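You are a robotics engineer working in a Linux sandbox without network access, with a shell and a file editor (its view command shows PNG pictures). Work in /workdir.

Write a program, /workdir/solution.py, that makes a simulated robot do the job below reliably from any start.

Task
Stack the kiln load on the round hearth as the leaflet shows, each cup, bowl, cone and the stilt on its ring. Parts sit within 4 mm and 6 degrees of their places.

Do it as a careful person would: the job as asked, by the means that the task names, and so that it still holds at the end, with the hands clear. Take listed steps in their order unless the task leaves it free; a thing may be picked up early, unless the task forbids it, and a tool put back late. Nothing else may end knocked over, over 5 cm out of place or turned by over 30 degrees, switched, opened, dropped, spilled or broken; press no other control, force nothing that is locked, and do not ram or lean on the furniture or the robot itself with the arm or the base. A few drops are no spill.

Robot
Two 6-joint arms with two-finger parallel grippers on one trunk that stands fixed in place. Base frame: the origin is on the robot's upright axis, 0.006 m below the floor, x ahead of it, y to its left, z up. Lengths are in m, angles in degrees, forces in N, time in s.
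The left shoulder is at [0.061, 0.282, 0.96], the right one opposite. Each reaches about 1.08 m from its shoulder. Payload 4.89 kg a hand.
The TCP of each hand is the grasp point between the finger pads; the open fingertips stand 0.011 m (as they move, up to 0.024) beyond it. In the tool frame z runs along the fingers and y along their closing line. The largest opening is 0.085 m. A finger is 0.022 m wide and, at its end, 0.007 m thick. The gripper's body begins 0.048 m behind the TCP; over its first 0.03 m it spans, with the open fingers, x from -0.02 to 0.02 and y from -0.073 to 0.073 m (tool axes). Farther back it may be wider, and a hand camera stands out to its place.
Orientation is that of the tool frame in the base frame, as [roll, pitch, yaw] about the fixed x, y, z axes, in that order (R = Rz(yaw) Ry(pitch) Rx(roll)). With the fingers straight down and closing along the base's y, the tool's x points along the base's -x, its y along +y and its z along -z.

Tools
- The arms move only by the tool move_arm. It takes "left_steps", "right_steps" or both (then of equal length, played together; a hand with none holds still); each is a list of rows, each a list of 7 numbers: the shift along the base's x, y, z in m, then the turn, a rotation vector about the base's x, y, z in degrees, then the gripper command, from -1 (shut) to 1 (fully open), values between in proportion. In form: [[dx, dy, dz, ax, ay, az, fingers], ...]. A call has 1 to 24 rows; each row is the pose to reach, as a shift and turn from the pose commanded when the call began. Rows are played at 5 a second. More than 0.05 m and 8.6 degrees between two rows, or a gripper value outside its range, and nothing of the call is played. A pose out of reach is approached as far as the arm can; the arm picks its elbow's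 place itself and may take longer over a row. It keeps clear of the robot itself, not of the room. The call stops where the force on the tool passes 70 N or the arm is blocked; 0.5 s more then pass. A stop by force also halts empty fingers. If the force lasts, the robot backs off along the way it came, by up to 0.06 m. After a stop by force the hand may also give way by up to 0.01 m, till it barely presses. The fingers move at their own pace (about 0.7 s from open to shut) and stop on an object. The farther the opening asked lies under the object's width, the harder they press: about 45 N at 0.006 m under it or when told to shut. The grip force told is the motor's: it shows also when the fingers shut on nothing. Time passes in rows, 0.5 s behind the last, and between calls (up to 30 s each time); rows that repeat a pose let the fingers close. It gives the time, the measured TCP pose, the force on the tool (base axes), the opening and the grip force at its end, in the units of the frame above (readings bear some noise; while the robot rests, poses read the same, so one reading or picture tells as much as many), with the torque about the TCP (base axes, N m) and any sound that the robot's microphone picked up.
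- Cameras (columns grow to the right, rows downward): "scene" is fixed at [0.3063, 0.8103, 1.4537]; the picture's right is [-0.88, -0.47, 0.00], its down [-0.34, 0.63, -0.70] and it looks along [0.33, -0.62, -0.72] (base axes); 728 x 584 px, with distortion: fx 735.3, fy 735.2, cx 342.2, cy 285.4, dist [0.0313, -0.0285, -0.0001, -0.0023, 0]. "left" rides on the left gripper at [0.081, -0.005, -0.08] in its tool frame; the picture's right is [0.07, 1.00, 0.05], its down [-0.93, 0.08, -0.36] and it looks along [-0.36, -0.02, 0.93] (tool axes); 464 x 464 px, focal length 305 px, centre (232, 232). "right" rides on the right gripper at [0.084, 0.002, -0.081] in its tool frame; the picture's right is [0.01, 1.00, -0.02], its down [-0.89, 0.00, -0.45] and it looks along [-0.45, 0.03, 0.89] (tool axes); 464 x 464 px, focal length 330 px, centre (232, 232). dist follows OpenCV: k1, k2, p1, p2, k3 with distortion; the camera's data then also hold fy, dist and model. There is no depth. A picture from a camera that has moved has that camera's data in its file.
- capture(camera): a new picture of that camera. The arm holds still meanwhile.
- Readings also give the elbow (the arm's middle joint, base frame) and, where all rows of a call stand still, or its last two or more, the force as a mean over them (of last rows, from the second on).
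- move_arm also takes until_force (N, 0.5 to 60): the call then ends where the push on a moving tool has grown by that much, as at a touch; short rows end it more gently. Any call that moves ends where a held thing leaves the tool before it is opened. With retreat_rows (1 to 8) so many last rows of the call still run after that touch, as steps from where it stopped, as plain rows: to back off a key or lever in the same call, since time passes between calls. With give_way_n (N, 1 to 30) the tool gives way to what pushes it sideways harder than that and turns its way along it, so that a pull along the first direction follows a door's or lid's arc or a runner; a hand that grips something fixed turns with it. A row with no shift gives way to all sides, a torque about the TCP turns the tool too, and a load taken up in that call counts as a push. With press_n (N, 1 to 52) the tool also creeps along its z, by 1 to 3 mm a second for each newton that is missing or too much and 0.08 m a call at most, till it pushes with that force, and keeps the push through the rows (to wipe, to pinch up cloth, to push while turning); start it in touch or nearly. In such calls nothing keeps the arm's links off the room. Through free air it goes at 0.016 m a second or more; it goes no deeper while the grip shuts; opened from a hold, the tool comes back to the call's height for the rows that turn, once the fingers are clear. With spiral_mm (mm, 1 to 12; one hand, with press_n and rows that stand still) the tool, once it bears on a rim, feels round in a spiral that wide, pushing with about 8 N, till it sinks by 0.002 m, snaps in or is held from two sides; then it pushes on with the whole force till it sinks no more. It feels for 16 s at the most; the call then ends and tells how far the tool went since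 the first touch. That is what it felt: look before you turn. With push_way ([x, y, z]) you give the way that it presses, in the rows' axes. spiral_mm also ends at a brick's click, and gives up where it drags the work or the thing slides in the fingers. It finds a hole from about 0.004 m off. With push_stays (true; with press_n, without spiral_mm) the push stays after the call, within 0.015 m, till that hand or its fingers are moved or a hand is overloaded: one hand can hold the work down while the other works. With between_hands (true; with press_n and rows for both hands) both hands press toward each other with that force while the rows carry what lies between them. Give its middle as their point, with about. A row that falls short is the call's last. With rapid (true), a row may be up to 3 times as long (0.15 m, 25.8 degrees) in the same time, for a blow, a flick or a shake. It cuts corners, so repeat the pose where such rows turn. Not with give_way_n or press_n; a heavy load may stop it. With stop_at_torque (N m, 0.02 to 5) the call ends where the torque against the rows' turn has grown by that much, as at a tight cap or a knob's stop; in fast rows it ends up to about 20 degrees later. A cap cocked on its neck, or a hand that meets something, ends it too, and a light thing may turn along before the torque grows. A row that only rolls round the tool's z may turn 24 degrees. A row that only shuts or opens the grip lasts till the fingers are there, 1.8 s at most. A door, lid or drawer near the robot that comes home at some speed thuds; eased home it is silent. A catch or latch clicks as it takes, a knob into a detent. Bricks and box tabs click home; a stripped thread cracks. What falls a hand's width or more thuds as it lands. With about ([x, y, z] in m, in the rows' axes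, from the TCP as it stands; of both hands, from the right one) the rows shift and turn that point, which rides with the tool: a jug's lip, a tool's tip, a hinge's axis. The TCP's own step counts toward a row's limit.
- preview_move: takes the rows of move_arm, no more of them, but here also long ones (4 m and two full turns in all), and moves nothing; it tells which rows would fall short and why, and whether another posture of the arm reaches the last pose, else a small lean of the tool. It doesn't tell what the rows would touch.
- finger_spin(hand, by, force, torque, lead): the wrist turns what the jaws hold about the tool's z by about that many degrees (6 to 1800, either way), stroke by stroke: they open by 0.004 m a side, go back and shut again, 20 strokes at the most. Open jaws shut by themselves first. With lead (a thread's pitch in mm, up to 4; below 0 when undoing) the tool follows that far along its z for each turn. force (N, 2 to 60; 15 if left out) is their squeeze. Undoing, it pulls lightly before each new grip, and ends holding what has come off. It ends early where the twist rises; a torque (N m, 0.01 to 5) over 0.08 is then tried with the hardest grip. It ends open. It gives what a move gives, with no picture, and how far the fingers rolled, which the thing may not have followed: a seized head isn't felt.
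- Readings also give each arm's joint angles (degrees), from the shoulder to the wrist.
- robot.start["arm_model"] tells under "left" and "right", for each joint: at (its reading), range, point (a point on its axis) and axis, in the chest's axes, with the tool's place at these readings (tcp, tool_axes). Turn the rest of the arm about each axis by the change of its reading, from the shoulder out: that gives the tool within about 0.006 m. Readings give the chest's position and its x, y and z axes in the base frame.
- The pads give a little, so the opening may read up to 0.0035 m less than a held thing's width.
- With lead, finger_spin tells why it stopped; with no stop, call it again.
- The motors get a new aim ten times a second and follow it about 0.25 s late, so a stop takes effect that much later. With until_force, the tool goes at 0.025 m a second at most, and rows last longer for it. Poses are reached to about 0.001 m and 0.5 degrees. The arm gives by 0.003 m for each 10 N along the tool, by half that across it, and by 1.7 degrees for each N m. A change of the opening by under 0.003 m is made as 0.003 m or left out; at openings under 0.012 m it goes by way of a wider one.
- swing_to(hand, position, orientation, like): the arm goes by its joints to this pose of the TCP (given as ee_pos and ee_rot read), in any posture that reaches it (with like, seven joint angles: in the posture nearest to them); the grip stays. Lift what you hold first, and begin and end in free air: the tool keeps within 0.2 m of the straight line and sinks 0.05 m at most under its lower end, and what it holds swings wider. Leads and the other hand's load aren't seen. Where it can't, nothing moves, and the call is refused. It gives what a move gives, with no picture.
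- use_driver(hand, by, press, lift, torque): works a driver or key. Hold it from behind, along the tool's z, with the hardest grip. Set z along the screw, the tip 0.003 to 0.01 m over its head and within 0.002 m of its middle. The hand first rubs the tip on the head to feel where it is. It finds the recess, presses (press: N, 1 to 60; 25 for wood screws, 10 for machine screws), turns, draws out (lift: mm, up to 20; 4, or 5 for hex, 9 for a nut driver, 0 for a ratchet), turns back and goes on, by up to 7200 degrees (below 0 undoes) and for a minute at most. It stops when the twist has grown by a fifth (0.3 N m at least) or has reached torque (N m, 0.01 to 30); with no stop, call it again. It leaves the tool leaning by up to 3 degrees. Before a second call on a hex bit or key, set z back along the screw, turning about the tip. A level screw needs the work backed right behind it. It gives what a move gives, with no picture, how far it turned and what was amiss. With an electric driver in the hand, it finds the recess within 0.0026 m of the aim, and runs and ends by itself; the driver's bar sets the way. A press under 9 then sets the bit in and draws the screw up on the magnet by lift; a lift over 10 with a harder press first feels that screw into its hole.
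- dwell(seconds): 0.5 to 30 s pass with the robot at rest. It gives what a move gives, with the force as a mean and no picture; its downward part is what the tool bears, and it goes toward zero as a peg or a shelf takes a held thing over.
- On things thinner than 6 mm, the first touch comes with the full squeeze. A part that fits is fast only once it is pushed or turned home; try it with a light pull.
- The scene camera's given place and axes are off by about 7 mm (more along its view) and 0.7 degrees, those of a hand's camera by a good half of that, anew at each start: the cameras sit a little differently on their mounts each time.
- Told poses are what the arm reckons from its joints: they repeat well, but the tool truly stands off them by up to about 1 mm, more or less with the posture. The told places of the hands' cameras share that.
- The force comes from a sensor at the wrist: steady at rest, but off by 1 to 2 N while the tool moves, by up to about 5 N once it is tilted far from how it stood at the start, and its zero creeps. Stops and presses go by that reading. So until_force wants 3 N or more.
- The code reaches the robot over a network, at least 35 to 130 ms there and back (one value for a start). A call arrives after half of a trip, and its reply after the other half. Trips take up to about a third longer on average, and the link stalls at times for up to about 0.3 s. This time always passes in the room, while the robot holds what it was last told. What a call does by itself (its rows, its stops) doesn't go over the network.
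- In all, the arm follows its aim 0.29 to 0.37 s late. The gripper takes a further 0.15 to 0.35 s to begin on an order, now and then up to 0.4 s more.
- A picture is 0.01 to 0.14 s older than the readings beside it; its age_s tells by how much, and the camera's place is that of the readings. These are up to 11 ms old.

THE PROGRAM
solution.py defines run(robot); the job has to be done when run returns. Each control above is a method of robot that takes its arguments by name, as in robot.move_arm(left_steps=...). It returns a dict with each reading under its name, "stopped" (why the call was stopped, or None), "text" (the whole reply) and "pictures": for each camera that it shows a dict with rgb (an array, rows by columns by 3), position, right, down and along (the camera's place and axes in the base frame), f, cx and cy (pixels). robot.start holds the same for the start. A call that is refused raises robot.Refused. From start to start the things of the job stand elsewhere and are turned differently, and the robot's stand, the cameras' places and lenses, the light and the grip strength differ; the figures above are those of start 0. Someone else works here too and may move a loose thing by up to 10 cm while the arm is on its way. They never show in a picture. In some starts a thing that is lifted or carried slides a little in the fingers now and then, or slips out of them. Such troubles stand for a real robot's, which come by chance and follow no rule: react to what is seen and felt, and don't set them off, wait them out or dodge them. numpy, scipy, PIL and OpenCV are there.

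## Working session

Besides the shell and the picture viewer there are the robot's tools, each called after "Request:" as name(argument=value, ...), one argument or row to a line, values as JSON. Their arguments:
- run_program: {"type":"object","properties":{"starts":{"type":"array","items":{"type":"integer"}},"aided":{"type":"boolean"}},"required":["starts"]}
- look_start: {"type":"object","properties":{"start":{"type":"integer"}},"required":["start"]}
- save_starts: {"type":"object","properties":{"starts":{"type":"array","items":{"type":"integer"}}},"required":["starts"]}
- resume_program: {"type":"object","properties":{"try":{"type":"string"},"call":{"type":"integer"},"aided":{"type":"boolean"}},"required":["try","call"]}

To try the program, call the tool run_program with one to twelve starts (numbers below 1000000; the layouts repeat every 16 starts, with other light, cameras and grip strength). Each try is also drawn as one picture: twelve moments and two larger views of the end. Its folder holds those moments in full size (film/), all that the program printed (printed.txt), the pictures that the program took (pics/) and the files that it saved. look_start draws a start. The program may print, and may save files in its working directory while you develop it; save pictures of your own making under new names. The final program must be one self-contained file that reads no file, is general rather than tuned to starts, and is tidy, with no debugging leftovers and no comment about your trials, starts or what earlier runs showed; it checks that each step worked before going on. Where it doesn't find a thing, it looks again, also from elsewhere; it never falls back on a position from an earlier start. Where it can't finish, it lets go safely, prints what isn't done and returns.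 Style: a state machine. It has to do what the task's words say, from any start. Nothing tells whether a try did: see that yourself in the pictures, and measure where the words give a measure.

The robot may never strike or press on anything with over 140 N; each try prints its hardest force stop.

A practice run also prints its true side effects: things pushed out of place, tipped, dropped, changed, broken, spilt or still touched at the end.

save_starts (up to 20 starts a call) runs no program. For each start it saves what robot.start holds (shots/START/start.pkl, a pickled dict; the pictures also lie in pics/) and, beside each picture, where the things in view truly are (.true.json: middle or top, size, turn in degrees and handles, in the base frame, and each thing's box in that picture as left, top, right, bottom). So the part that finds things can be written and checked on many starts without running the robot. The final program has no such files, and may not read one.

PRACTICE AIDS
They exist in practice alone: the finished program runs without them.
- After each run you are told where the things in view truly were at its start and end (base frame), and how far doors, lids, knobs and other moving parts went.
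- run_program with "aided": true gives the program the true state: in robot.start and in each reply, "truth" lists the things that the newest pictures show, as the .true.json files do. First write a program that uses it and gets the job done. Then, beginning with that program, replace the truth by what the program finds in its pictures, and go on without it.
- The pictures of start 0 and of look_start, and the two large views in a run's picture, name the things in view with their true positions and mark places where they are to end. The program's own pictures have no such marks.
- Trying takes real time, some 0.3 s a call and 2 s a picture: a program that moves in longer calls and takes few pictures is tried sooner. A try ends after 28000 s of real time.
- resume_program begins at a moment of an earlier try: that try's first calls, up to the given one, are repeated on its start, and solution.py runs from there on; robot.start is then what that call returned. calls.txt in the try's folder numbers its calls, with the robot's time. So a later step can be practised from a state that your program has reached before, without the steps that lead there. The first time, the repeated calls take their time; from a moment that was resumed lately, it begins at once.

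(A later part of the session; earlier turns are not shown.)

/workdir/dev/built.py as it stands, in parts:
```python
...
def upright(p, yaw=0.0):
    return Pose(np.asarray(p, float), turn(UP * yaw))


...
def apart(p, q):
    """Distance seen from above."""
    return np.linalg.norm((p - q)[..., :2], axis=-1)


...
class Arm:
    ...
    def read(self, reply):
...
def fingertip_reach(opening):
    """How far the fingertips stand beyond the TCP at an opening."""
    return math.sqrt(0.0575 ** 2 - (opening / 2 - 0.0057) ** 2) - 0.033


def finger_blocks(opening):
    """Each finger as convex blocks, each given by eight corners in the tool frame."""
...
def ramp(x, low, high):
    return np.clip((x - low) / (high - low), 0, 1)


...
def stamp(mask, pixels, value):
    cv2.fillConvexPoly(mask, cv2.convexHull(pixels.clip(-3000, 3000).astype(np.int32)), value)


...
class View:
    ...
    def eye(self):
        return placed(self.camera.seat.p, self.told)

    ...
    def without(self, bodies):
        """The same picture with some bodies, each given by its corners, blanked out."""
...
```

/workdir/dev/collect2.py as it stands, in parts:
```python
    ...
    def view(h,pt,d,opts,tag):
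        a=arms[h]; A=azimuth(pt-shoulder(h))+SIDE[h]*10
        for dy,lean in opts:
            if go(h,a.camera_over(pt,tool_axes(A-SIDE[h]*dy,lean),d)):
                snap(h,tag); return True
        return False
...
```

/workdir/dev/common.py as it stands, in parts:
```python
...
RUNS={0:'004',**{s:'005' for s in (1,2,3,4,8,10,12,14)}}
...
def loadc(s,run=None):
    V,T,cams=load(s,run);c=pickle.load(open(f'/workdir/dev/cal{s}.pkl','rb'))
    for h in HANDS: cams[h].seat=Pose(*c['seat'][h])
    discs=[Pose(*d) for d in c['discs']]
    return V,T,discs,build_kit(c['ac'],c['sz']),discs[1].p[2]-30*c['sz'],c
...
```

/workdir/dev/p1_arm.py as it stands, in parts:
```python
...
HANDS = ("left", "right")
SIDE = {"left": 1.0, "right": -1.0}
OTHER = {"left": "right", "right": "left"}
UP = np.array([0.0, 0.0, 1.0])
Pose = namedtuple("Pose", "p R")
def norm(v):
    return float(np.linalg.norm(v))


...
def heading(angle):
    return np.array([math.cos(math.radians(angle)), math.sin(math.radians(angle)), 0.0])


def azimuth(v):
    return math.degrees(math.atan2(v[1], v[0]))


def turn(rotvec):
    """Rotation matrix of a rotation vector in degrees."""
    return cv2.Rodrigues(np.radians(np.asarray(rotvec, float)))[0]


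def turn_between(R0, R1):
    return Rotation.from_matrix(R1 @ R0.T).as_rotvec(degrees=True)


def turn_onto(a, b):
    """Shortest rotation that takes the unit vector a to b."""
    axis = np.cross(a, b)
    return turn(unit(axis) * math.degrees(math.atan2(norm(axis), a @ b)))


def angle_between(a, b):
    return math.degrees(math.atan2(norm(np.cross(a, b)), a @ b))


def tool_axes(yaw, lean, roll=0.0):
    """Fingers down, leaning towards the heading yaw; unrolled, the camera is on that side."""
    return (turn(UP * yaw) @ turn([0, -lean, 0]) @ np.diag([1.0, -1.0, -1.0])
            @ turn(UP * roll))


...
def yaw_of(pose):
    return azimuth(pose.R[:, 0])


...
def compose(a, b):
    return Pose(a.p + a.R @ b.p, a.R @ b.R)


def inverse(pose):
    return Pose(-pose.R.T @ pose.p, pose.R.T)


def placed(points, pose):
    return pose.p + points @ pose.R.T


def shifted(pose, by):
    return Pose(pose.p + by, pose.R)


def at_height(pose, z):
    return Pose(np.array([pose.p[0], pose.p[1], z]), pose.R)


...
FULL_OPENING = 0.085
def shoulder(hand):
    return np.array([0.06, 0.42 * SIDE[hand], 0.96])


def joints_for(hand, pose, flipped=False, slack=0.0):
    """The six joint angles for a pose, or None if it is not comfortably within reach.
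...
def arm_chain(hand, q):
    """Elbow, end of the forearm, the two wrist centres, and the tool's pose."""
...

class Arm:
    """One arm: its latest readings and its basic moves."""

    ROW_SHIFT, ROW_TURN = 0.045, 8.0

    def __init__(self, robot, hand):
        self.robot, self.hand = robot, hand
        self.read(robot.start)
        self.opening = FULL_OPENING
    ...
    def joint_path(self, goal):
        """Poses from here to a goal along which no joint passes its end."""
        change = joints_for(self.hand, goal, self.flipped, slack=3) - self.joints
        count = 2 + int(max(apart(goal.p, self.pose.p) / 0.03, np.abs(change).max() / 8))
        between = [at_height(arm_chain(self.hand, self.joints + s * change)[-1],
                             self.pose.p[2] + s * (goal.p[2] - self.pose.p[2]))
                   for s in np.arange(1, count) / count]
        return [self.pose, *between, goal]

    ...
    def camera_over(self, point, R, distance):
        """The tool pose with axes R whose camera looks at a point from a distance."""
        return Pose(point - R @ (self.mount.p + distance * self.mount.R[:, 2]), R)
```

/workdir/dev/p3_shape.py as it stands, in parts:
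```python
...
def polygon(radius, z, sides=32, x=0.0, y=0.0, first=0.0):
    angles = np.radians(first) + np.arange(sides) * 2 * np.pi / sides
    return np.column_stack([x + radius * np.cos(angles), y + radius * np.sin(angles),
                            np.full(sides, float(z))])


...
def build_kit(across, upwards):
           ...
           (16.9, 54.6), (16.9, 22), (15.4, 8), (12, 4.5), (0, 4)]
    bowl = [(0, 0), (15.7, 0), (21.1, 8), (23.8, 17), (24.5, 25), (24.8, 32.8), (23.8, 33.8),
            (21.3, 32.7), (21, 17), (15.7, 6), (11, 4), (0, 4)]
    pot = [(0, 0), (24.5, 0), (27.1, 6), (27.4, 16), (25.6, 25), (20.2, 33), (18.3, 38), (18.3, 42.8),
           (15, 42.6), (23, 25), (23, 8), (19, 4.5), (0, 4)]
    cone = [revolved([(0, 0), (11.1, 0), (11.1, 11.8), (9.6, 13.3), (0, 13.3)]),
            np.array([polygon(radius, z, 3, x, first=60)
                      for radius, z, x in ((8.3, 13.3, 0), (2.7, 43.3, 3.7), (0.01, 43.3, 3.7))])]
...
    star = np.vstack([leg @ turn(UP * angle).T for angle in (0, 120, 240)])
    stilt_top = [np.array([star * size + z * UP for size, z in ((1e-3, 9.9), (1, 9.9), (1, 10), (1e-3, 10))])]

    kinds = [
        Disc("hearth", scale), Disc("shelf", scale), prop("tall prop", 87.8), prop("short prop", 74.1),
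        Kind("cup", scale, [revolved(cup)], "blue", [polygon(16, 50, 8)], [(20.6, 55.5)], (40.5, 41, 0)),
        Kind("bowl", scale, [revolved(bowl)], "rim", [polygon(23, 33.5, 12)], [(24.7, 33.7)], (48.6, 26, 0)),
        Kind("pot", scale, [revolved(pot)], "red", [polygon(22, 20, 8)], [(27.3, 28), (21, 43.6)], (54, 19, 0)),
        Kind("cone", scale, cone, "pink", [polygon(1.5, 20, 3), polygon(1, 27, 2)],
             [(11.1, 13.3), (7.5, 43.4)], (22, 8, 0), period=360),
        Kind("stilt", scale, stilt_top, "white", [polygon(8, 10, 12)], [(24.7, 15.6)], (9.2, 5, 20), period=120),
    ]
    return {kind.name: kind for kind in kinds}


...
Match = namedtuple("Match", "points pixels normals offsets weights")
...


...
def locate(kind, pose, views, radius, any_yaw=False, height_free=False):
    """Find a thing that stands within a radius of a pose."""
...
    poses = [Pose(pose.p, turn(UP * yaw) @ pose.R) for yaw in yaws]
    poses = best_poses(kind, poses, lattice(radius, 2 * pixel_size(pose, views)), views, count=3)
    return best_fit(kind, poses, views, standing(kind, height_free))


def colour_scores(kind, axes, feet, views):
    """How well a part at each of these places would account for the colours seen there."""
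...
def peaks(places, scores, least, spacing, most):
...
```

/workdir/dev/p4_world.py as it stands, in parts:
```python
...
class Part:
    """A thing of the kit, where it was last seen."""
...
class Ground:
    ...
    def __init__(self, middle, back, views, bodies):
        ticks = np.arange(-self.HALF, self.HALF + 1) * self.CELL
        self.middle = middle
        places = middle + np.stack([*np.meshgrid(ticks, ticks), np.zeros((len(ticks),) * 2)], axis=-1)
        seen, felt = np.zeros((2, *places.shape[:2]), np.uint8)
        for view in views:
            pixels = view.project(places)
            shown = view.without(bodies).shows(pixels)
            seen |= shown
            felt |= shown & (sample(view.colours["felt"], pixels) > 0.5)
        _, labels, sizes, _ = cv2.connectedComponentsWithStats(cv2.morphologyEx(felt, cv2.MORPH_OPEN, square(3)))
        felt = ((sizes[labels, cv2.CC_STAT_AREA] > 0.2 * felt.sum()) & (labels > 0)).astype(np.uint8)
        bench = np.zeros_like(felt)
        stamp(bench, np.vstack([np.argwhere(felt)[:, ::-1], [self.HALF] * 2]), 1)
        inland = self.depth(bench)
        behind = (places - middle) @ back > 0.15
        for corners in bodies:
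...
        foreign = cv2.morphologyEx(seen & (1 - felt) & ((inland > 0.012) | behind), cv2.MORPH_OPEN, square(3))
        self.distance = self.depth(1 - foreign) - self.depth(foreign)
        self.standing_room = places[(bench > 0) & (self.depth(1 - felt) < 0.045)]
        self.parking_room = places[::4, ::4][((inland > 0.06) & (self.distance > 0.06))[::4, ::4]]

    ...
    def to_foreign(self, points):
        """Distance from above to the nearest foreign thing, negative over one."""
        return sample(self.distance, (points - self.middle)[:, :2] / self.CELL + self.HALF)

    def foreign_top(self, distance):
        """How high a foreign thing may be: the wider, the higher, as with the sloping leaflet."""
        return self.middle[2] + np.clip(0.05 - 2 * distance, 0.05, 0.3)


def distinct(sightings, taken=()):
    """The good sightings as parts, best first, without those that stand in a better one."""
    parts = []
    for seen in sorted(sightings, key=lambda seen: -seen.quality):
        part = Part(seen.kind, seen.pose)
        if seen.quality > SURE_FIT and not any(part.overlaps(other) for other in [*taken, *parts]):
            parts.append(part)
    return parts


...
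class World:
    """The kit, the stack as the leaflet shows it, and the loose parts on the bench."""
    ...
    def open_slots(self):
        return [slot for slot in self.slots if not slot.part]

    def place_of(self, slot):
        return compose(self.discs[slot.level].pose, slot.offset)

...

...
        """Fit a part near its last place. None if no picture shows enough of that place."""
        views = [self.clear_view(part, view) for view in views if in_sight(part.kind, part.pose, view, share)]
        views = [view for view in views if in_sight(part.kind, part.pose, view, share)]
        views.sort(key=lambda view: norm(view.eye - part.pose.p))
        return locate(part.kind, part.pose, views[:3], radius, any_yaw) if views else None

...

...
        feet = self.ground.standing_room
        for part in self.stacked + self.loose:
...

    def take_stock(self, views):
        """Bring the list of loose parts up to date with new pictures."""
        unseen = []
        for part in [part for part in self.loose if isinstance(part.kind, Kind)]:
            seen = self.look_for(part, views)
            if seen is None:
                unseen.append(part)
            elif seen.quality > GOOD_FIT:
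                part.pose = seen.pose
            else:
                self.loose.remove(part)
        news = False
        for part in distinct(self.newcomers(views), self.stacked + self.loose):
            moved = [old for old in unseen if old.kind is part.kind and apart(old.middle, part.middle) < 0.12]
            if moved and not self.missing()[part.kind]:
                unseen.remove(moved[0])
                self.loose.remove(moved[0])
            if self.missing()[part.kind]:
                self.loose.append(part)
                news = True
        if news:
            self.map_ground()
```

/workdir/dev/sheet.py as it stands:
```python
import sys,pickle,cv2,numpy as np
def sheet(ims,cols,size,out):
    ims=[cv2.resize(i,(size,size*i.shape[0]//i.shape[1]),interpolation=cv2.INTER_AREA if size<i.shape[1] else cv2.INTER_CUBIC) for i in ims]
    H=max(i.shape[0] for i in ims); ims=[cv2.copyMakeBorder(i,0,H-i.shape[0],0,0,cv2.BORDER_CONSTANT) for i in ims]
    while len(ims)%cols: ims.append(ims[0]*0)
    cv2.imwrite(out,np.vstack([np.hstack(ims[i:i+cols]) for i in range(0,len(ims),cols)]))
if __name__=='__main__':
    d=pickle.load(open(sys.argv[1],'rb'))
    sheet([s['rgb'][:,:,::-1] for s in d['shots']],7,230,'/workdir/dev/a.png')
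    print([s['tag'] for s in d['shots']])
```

View /workdir/dev/a.png

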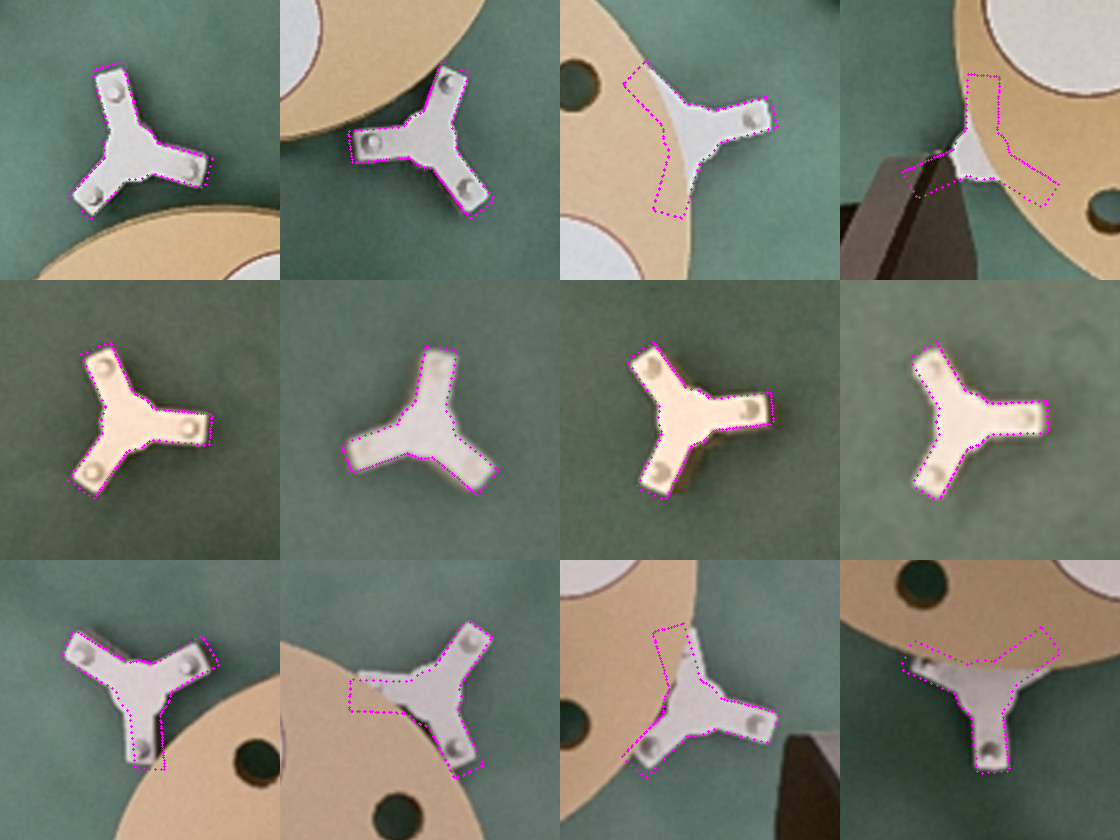

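```bash
cd /workdir/dev && export OMP_NUM_THREADS=1 && cat > ed.py <<'E'
def sub(f,pairs):
    p=open('/workdir/dev/'+f).read()
    for a,b in pairs:
        assert p.count(a)==1,(f,p.count(a),a)
        p=p.replace(a,b)
    open('/workdir/dev/'+f,'w').write(p)
def cut(f,a,b,new):
    p=open('/workdir/dev/'+f).read()
    i=p.index(a);j=p.index(b,i) if b else len(p)
    open('/workdir/dev/'+f,'w').write(p[:i]+new+p[j:])
E
python3 - <<'E'
from ed import *
sub('p3_shape.py',[
('''    leg = np.array([[7.3, -4.8, 0], [25.2, -4.8, 0], [25.2, 4.8, 0], [7.3, 4.8, 0], [4.4, 7.6, 0]])''','''    leg = np.array([[7.8, -4.7, 0], [24.3, -4.7, 0], [24.3, 4.7, 0], [7.8, 4.7, 0], [4.6, 8, 0]])'''),
('[polygon(5, 10, 6)], [(25.4, 15.6)], (9.6, 5, 20)','[polygon(8, 10, 12)], [(24.7, 15.6)], (9.2, 5, 20)'),
('''    step = 5 if isinstance(kind, Disc) else 15
    yaws = range(0, kind.period, step) if any_yaw and kind.period else [0]
''','''    yaws = np.linspace(0, kind.period, 24, endpoint=False) if any_yaw and kind.period else [0]
'''),
])
sub('p4_world.py',[
('''    def look_for(self, part, views, radius=0.006, share=0.8):''','''    def look_for(self, part, views, radius=0.006, any_yaw=False, share=0.7):'''),
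('views[:3], radius) if views','views[:3], radius, any_yaw) if views'),
('''        behind = (places - middle) @ back > 0.15
''','''        behind = (places - middle) @ back > 0.15
        for corners in bodies:
            stamp(seen, (corners - middle)[:, :2] / self.CELL + self.HALF + 0.5, 0)
'''),
])
cut('p4_world.py','        feet = self.ground.standing_room\n','        news = False','')
sub('p4_world.py',[
('''distinct(sightings, self.stacked + self.loose):''','''distinct(self.newcomers(views), self.stacked + self.loose):'''),
('''    def take_stock(self, views):''','''    def newcomers(self, views):
        """Fits of the kinds still needed, wherever their colour shows away from the known parts."""
        feet = self.ground.standing_room
        for part in self.stacked + self.loose:
            feet = feet[apart(feet, part.middle) > part.kind.radius]
        rest = [view.without([part.corners for part in self.stacked + self.loose]) for view in views]
        sightings = []
        for kind in dict.fromkeys(slot.kind for slot in self.open_slots if isinstance(slot.kind, Kind)):
            for foot in peaks(feet, colour_scores(kind, np.eye(3), feet, rest), 0.4, 0.02, 16):
                sightings.append(self.look_for(Part(kind, upright(foot)), views, 0.01, any_yaw=True))
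        return [seen for seen in sightings if seen]

    def take_stock(self, views):'''),
('if seen.quality > GOOD_FIT and not any','if seen.quality > SURE_FIT and not any'),
])
sub('p3_shape.py',[('GOOD_FIT = 0.55\n','GOOD_FIT, SURE_FIT = 0.55, 0.64\n')])
E
python3 t_world.py
```

```text
0 up 0.984 true 1.000 bench 0.6781 0.677 missing {} maxerr 1.6 t 8.2 {'shelf': 1.0, 'cup': 0.97, 'tall prop': 0.94, 'short prop': 0.86, 'cone': 0.9, 'stilt': 0.9, 'pot': 0.86, 'bowl': 0.83}
1 up 1.134 true 1.125 bench 0.7582 0.759 missing {} maxerr 1.2 t 7.9 {'shelf': 1.0, 'tall prop': 0.9, 'short prop': 0.92, 'cone': 0.81, 'stilt': 0.91, 'bowl': 0.85, 'pot': 0.83, 'cup': 0.8}
2 up 0.876 true 0.875 bench 0.7214 0.722 missing {} maxerr 1.8 t 8.0 {'shelf': 1.0, 'stilt': 0.98, 'cup': 0.94, 'bowl': 0.87, 'tall prop': 0.88, 'short prop': 0.89, 'cone': 0.76, 'pot': 0.8}
3 up 0.993 true 0.989 bench 0.6988 0.699 missing {} maxerr 0.7 t 8.5 {'shelf': 1.0, 'stilt': 0.98, 'tall prop': 0.92, 'cone': 0.85, 'short prop': 0.84, 'bowl': 0.83, 'pot': 0.82, 'cup': 0.81}
4 up 1.050 true 1.045 bench 0.7997 0.801 missing {} maxerr 1.3 t 6.8 {'shelf': 1.0, 'short prop': 0.84, 'bowl': 0.87, 'cone': 0.87, 'tall prop': 0.92, 'cup': 0.73, 'stilt': 0.88, 'pot': 0.82}
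8 up 0.999 true 0.989 bench 0.7136 0.714 missing {} maxerr 1.0 t 7.3 {'shelf': 1.0, 'stilt': 0.99, 'cone': 0.92, 'tall prop': 0.91, 'bowl': 0.87, 'short prop': 0.87, 'pot': 0.88, 'cup': 0.85}
10 up 0.911 true 0.909 bench 0.6445 0.645 missing {} maxerr 0.9 t 8.7 {'shelf': 0.99, 'tall prop': 0.82, 'cone': 0.91, 'bowl': 0.77, 'stilt': 0.93, 'cup': 0.68, 'short prop': 0.82, 'pot': 0.73}
12 up 1.049 true 1.045 bench 0.7194 0.720 missing {} maxerr 2.0 t 8.4 {'cup': 0.98, 'shelf': 0.99, 'short prop': 0.89, 'bowl': 0.87, 'tall prop': 0.86, 'cone': 0.89, 'stilt': 0.87, 'pot': 0.84}
14 up 0.906 true 0.898 bench 0.7327 0.733 missing {} maxerr 0.8 t 7.8 {'shelf': 1.0, 'cone': 0.92, 'cup': 0.94, 'stilt': 0.95, 'tall prop': 0.84, 'bowl': 0.89, 'short prop': 0.88, 'pot': 0.86}
```

```bash
cd /workdir/dev && export OMP_NUM_THREADS=1 && cat > p5_plan.py <<'E'


# --------------------------------------------------------------------------
# Planning. Bodies are sets of balls, one row (x, y, z, radius) each.
# --------------------------------------------------------------------------

LEANS = (-45, -25, 0, 15, 25, 35, 45, 55)
SHELF_LEANS = (90, 68, 62, 56)
FINGER_PLAY = 0.006
SHELF_ENTRY_OPENING, SHELF_PLAY, SHELF_RETREAT = 0.038, 0.0035, 0.036
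HEADROOM = 0.02

Stance = namedtuple("Stance", "tool joints cost blockers body")
Move = namedtuple("Move", "part goal slot hand take put cost")


def rest_pose(hand):
    return Pose(np.array([0.47, 0.64 * SIDE[hand], 1.08]), tool_axes(12 * SIDE[hand], 25))


def balls(points, radius):
    return np.column_stack([points, np.broadcast_to(radius, len(points))])


@lru_cache(maxsize=64)
def finger_points(opening):
    thirds = np.array([[1, 0], [0.5, 0.5], [0, 1]])
    return np.vstack([np.einsum("az,bx,zyxk->aybk", thirds, thirds, block.reshape(2, 2, 2, 3)).reshape(-1, 3)
                      for block in finger_blocks(opening)])


def arm_body(arm, tool, joints, opening):
    """Fingers, gripper, camera, wrist and forearm; only the hand if the joints are not known."""
    hand = np.vstack([balls(finger_points(opening), 0),
                      [[0, 0, -0.1, 0.04], [0, 0, -0.135, 0.042], [0, 0, -0.17, 0.045],
                       [0, 0, -0.205, 0.045], [0, 0, -0.25, 0.055], [-0.05, 0, -0.12, 0.025],
                       [0.055, 0, -0.115, 0.025], [*placed(-0.014 * UP, arm.mount), 0.03]]])
    hand[:, :3] = placed(hand[:, :3], tool)
    if joints is None:
        return hand
    elbow, forearm_end, first_wrist, _, _ = arm_chain(arm.hand, joints)
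    return np.vstack([hand, balls(np.linspace(forearm_end, first_wrist, 3), 0.058),
                      balls(np.linspace(elbow, forearm_end, 7), 0.05)])


def gap_between(body, other):
    distances = np.linalg.norm(body[:, None, :3] - other[:, :3], axis=2)
    return (distances - body[:, 3:] - other[:, 3]).min()


def column_gaps(body, columns):
    """The least distance of a body from each upright cylinder (x, y, radius, top)."""
    sideways = apart(body[:, None, :2], columns[:, :2]) - columns[:, 2]
    above = body[:, 2:3] - columns[:, 3]
    return (np.hypot(sideways.clip(0), above.clip(0)) - body[:, 3:]).min(axis=0)


def open_width(kind):
    return kind.width + 2 * FINGER_PLAY


def backed(tool, distance=SHELF_RETREAT):
    return shifted(tool, -distance * tool.R[:, 2])


def shelf_lift(tool):
    """Poses that lift a shelf off its stand and level the hand as it gains room."""
    slope = turn_between(np.eye(3), turn_onto(tool.R[:, 2], heading(azimuth(tool.R[:, 2]))))
    pad = 0.012 * tool.R[:, 2]
    return [Pose(tool.p + pad - turn(share * slope) @ pad + UP * rise, turn(share * slope) @ tool.R)
            for share, rise in ((0.4, 0.02), (0.55, 0.06), (1.0, 0.14))]


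def part_grips(kind, pose):
    """Ways to hold a small part, as (key, tool pose, cost). Grips of one key hold it alike."""
    floor, tip = Part(kind, pose).bottom, fingertip_reach(kind.width)
    for spin, lean in product(range(0, 360, 60 if kind.grip_offset else 15), LEANS):
        R = pose.R @ tool_axes(spin, lean)
        slant = angle_between(R[:, 2], -UP)
        if slant < 58 and abs(R[2, 1]) < 0.1:
            pad = kind.grip_offset * heading(spin + 3 * (spin % 120)) + UP * kind.grip_height
            tool = Pose(placed(pad, pose) - (tip - 0.011) * R[:, 2], R)
            lowest = tool.p[2] + tip * R[2, 2] - 0.011 * abs(R[2, 0])
            yield ((lean, spin % kind.period if kind.period else 0),
                   shifted(tool, UP * max(0, floor + 0.0025 - lowest)), ((lean - 25) / 60) ** 2)


def shelf_grips(kind, pose, leans):
    """Ways to pinch a shelf's rim. Near the bench there is only room for a slanting hand."""
    half_bite = 0.135 * kind.radius
    for spin, roll, lean in product(range(0, 360, 3), (90, -90), leans):
        R = tool_axes(spin, lean, roll)
        pad = (half_bite - kind.radius) * heading(spin) - UP * kind.height / 2
        grip = Pose(pad - (fingertip_reach(kind.width) - half_bite) * R[:, 2], R)
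        yield (roll, spin % 120), compose(pose, grip), ((90 - lean) / 30) ** 4


class Planner:
    """Chooses hands, grips, routes and viewpoints that keep clear of everything known."""

    def __init__(self, arms):
        self.arms = arms
        self.world = None
        self.resting = {hand: arm_body(arms[hand], rest_pose(hand), joints_for(hand, rest_pose(hand)), 0.05)
                        for hand in HANDS}

    def lift_needed(self, body):
        """How far a body has to rise to pass over all that may be below it."""
        world = self.world
        if world is None:
            return 0.0
        points, radii = body[:, :3], body[:, 3]
        ceiling = np.full(len(body), max([world.stands[0][3]] + [
            part.top for part in world.loose if not world.on_stack(part)]))
        over_stack = apart(points, world.hearth.pose.p) < world.hearth.kind.radius + radii + 0.015
        stack_top = max(part.top for part in world.stacked + world.loose if world.on_stack(part))
        ceiling[over_stack] = ceiling[over_stack].clip(stack_top)
        distance = world.ground.to_foreign(points) - radii
        ceiling = np.maximum(ceiling, (distance < 0.01) * world.ground.foreign_top(distance))
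        return max(0.0, (ceiling + HEADROOM + radii - points[:, 2]).max())

    def raised(self, arm, tool, load=None, flipped=False):
        """The pose lifted until the hand and its load, given in the tool frame, are clear."""
        body = arm_body(arm, tool, joints_for(arm.hand, tool, flipped), FULL_OPENING / 2)
        if load:
            body = np.vstack([body, balls(placed(load.corners, tool), 0)])
        return shifted(tool, UP * self.lift_needed(body))

    def route(self, arm, goal, load=None):
        """Poses that lead straight up, over all things, and to the clear height above a goal."""
        goal = self.raised(arm, goal, load, arm.flipped)
        path = arm.joint_path(goal)
        heights = [self.raised(arm, pose, load, arm.flipped).p[2] for pose in path]
        heights = [max(heights[max(0, i - 1):i + 2]) for i in range(len(path))]
        heights = np.minimum(np.maximum.accumulate(heights), np.maximum.accumulate(heights[::-1])[::-1])
        return [at_height(pose, z) for pose, z in zip(path, heights)] + [goal]

    def viewpoint(self, point, distance, hands=HANDS, bearings=(15,), leans=(25, 35, 45, 55, 65), beside=None):
        """A hand and a pose that look at a point. Bearings are turned inwards from the arm's line."""
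        hands = sorted(hands, key=lambda hand: apart(point, shoulder(hand)))
        for lean, bearing, hand in product(leans, bearings, hands):
            arm = self.arms[hand]
            yaw = azimuth(point - shoulder(hand)) - SIDE[hand] * bearing
            tool = arm.camera_over(point, tool_axes(yaw, lean), distance)
            joints = joints_for(hand, tool)
            if joints is not None:
                body = arm_body(arm, tool, joints, FULL_OPENING)
                other = self.resting[OTHER[hand]] if beside is None else beside
                if self.lift_needed(body) == 0 and gap_between(body, other) > 0.045:
                    return hand, tool
        return None

    def stances(self, part, pose, grips, pinned, putting):
        """For each hand and grip key, the ways in which the hand can be at the part."""
        world, is_shelf = self.world, isinstance(part.kind, Disc)
        there = Part(part.kind, pose)
        others = [other for other in world.loose if other is not part]
        movable = {other for other in others if isinstance(other.kind, Kind)} - pinned
        crowd = {other for other in others if (putting or isinstance(other.kind, Disc))
                 and apart(other.middle, there.middle) < other.kind.radius + part.kind.radius
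                 and other.top > there.bottom}
        owners, columns = zip(*[(other, column) for other in world.stacked + others for column in other.columns()],
                              *[(None, stand) for stand in world.stands])
        columns = np.array(columns)
        columns[[owner in world.discs for owner in owners], 3] -= 0.004
        found = {}
        for (key, tool, cost), arm in product(grips, self.arms.values()):
            if not is_shelf:
                path = [(tool, open_width(part.kind))]
            elif putting:
                path = [(pose, part.kind.width + 2 * SHELF_PLAY) for pose in (tool, backed(tool))]
            else:
                path = [(pose, SHELF_ENTRY_OPENING) for pose in (tool, backed(tool), *shelf_lift(tool))]
            joints = [joints_for(arm.hand, pose, is_shelf) for pose, _ in path[:1]]
            if joints[0] is None:
                continue
            joints += [joints_for(arm.hand, pose, is_shelf) for pose, _ in path[1:]]
            body = np.vstack([arm_body(arm, pose, q, opening) for (pose, opening), q in zip(path, joints)])
            gaps, foreign = column_gaps(body, columns), world.ground.foreign_gap(body)
            blockers = crowd | {owner for owner, gap in zip(owners, gaps) if gap < (0.005 if owner in movable else 0.003)}
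            load = Part(part.kind, compose(inverse(tool), there.pose))
            above = self.raised(arm, path[-1][0] if is_shelf and not putting else tool,
                                None if is_shelf and not putting else load, is_shelf)
            if (blockers <= movable and foreign > 0.003 and (body[:, 2] - body[:, 3]).min() > world.bench + 0.002
                    and all(q is not None for q in [*joints, joints_for(arm.hand, above, is_shelf)])
                    and gap_between(body[body[:, 3] > 0], self.resting[OTHER[arm.hand]]) > 0.04):
                cost += (ramp(np.append(gaps, foreign), 0.025, 0) ** 3).sum() * 3 + 10 * len(blockers)
                cost += ramp(joints[0][2], 45, 14) ** 2 + 0.3 * ramp(abs(joints[0][5]), 160, 171)
                found.setdefault((arm.hand, key), []).append(Stance(tool, joints[0], cost, blockers, body))
        return found

    def takes(self, part, pose, pinned, keys=None):
        grips = (shelf_grips(part.kind, pose, SHELF_LEANS) if isinstance(part.kind, Disc)
                 else part_grips(part.kind, pose))
        return self.stances(part, pose, [grip for grip in grips if keys is None or grip[0] in keys], pinned, False)

    def puts(self, part, pose, pinned):
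        grips = shelf_grips(part.kind, pose, [90]) if isinstance(part.kind, Disc) else part_grips(part.kind, pose)
        return self.stances(part, pose, grips, pinned, True)

    @staticmethod
    def pair(part, goal, slot, takes, puts):
        """The cheapest move that takes and puts a part with one grip, or None."""
        return min((Move(part, goal, slot, key[0], take, put,
                         take.cost + put.cost + ((take.joints[5] - put.joints[5]) / 200) ** 2)
                    for key in takes for take, put in product(takes[key], puts.get(key, []))),
                   key=lambda move: move.cost, default=None)

    def free_spots(self, part, near, keep_clear=None):
        """Bare places on the bench with room for the fingers, nearest first."""
        world = self.world
        spots = world.ground.parking_room
        columns = np.array([column for other in world.stacked + world.loose if other is not part
                            for column in other.columns()] + world.stands)
        room = (apart(spots[:, None, :2], columns[:, :2]) - columns[:, 2]).min(axis=1)
        if keep_clear is not None:
            low = keep_clear[keep_clear[:, 2] - keep_clear[:, 3] < world.bench + part.kind.height + 0.03]
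            room = np.minimum(room, (apart(spots[:, None], low[:, :3]) - low[:, 3]).min(axis=1, initial=1))
        spots = spots[room > part.kind.radius + 0.035]
        chosen = []
        for spot in spots[np.argsort(apart(spots, near))]:
            if len(chosen) < 14 and all(apart(spot, other) > 0.06 for other in chosen):
                chosen.append(spot)
        return chosen

    def set_aside(self, part, move):
        """A move that takes a part out of the way of another move."""
        pinned = set(self.world.loose)
        takes = self.takes(part, part.pose, pinned)
        for spot in self.free_spots(part, part.middle, np.vstack([move.take.body, move.put.body])):
            goal = upright(spot, yaw_of(part.pose))
            aside = takes and self.pair(part, goal, None, takes, self.puts(part, goal, pinned))
            if aside:
                return aside
        return None

    def relay(self, part, takes, puts):
        """A move to a spot from which another grip or the other hand can finish."""
        pinned = set(self.world.loose)
        hands = {hand for hand, _ in takes} & {hand for hand, _ in puts}
        handy = np.array([0.55, 0.4 * np.mean([SIDE[hand] for hand in hands or HANDS]), 0])
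        for spot in self.free_spots(part, (part.middle + 2 * handy) / 3):
            for yaw in np.linspace(0, part.kind.period, 6, endpoint=False) if part.kind.period else [0]:
                goal = upright(spot, yaw)
                first = self.pair(part, goal, None, takes, self.puts(part, goal, pinned))
                if first and self.pair(part, None, None, self.takes(part, goal, pinned), puts):
                    return first
        return None

    def next_move(self, slot):
        """The move that fills a slot, or one that has to come before it; None if there is none."""
        goal = self.world.place_of(slot)
        parts = [part for part in self.world.loose if part.kind is slot.kind]
        pinned = set()
        for _ in range(4):
            options = [(part, self.puts(part, goal, pinned)) for part in parts]
            options = [(part, self.takes(part, part.pose, pinned, {key for _, key in puts}), puts)
                       for part, puts in options]
            moves = [self.pair(part, goal, slot, takes, puts) for part, takes, puts in options]
            if not any(moves) and isinstance(slot.kind, Kind):
                moves = [self.relay(part, self.takes(part, part.pose, pinned), puts)
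                         for part, _, puts in options if puts]
            if not any(moves):
                return None
            move = min(filter(None, moves), key=lambda move: move.cost)
            blockers = [part for part in self.world.loose if part in move.take.blockers | move.put.blockers]
            if not blockers:
                return move
            for blocker in blockers:
                aside = self.set_aside(blocker, move)
                if aside:
                    return aside
            pinned.update(blockers)
        return None
E
python3 - <<'E'
from ed import *
sub('p4_world.py',[
('''def distinct(''','''def distinct( '''),
('''0.05, 0.3)


def distinct( ''','''0.05, 0.3)

    def foreign_gap(self, body):
        distance = self.to_foreign(body[:, :3]) - body[:, 3]
        return np.maximum(distance, body[:, 2] - body[:, 3] - self.foreign_top(distance)).min()


def distinct('''),
('''    def place_of(self, slot):''','''    def on_stack(self, part):
        return apart(part.middle, self.hearth.pose.p) < self.hearth.kind.radius

    def place_of(self, slot):'''),
])
sub('p1_arm.py',[('''        change = joints_for(self.hand, goal, self.flipped, slack=3) - self.joints
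''','''        joints = joints_for(self.hand, goal, self.flipped, slack=3.5)
        if joints is None:
            raise Setback("a pose is out of reach")
        change = joints - self.joints
'''),
('''class Arm:''','''class Setback(Exception):
    """A step did not go as planned."""


class Arm:''')])
E
cat > t_plan.py <<'E'
from common import *
class R: pass
for s in ([int(a) for a in sys.argv[1:]] or RUNS):
    V,T,discs,kit,tz,c=loadc(s);U=[v for v in V if v.tag in('high','mid','cal','hearth')]
    w=World(discs,c['ac'],U)
    r=R();r.start=pickle.load(open(f'/workdir/shots/{s}/start.pkl','rb'))
    arms={h:Arm(r,h) for h in HANDS};P=Planner(arms);P.world=w
    out=[];t0=time.time()
    for n in range(40):
        if not w.open_slots: break
        sl=w.open_slots[0];m=P.next_move(sl)
        if m is None: out.append('FAIL '+str(sl));break
        out.append('%s%s:%s%d/%.1f'%('' if m.slot else 'PARK-',m.part.kind.name[:4],m.hand[0],round(angle_between(m.take.tool.R[:,2],-UP)),m.cost))
        m.part.pose=m.goal
        if m.slot: w.loose.remove(m.part);sl.part=m.part
    print(s,'%.0fs'%(time.time()-t0),' '.join(out))
print(joints_for('left',rest_pose('left')))
E
python3 t_plan.py
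```

```text
0 15s cone:l25/1.1 cup:l25/0.0 cup:l25/0.0 cup:l25/0.0 tall:l25/0.1 tall:l25/0.1 tall:l25/0.1 shel:r56/5.0 cone:l25/1.8 bowl:l25/0.1 bowl:l25/0.1 bowl:r25/0.1 shor:l25/0.4 shor:l25/0.4 shor:r25/0.4 shel:l62/1.7 stil:l25/1.2 pot:l15/0.4
1 13s cone:l35/1.2 cup:l25/0.0 cup:l15/0.1 cup:r25/0.0 tall:l25/0.2 tall:l25/0.1 tall:r25/0.2 shel:r68/2.4 cone:l45/3.0 bowl:l25/0.0 bowl:l25/0.0 bowl:l25/0.0 shor:l25/0.5 shor:l25/0.4 shor:r25/0.4 shel:l68/0.8 stil:r35/1.2 pot:l15/0.3
2 18s cone:r25/1.1 cup:r35/0.1 cup:r15/0.1 cup:l25/0.1 tall:r25/0.7 tall:l25/0.4 tall:r25/0.4 PARK-shor:r25/0.0 shel:r56/5.7 cone:l35/1.6 bowl:r25/0.6 bowl:r25/0.4 bowl:r15/0.4 shor:r25/1.4 shor:r25/0.9 shor:r15/0.9 shel:l68/2.1 stil:r45/2.3 FAIL pot over the upper shelf
3 17s cone:r25/1.1 cup:r25/0.0 cup:r25/0.0 cup:l35/0.3 tall:r25/0.3 tall:r25/0.3 tall:r25/0.3 shel:r56/5.0 cone:r25/1.1 bowl:r15/0.2 bowl:r25/0.2 bowl:r25/0.2 shor:r25/0.8 shor:r25/0.8 shor:r25/0.8 shel:r68/1.5 stil:r25/1.2 FAIL pot over the upper shelf
4 13s cone:r25/1.1 cup:r25/0.0 cup:r25/0.0 cup:r25/0.0 tall:r25/0.1 tall:r25/0.1 tall:l25/0.2 shel:l68/2.6 cone:r25/1.4 bowl:r25/0.1 bowl:r25/0.1 bowl:r15/0.2 shor:r25/0.4 shor:r25/0.4 shor:r25/0.4 shel:r68/1.0 stil:r25/1.2 pot:r15/0.3
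8 18s cone:r25/1.2 cup:r25/0.0 cup:r25/0.0 cup:r25/0.0 tall:r25/0.3 tall:r25/0.3 tall:l25/0.3 PARK-cone:l25/0.0 PARK-shor:l25/0.0 shel:l68/3.3 cone:l25/1.9 bowl:r15/0.2 bowl:r25/0.1 bowl:l25/0.2 shor:r25/0.7 shor:r25/0.6 shor:l25/0.7 shel:r68/1.3 stil:r25/1.3 pot:r15/0.4
10 12s cone:l25/1.1 cup:r25/0.1 cup:l25/0.0 cup:r25/0.0 tall:l25/0.6 tall:r25/0.5 tall:r25/0.5 PARK-bowl:r25/0.8 shel:r62/5.6 cone:r25/1.3 bowl:r25/0.6 bowl:r15/0.7 bowl:r35/0.7 shor:l35/1.3 shor:r25/1.0 shor:l15/1.0 shel:l68/2.2 stil:r25/1.2 pot:r15/0.6
12 11s cone:r25/1.1 cup:r25/0.0 cup:r25/0.0 cup:r25/0.0 tall:r25/0.1 tall:r25/0.1 tall:r25/0.1 shel:r56/5.5 cone:r25/1.0 bowl:r25/0.0 bowl:r25/0.1 bowl:r25/0.7 shor:r25/0.3 shor:r25/0.3 shor:r25/0.3 shel:r68/1.0 stil:r25/1.4 pot:r15/0.3
14 19s cone:r15/1.3 cup:l25/0.0 cup:r25/0.0 cup:r25/0.0 tall:r25/0.2 tall:l25/0.2 tall:l15/0.4 PARK-shor:l25/0.0 shel:r68/3.5 cone:r25/1.3 bowl:r15/0.2 bowl:r15/0.2 bowl:l15/0.2 shor:r25/0.6 shor:l25/0.6 shor:l25/0.6 shel:l68/1.7 stil:r45/5.5 pot:l15/0.5
[-54.0084 -17.9779 122.4045 123.5372  73.5707 140.7758]
```

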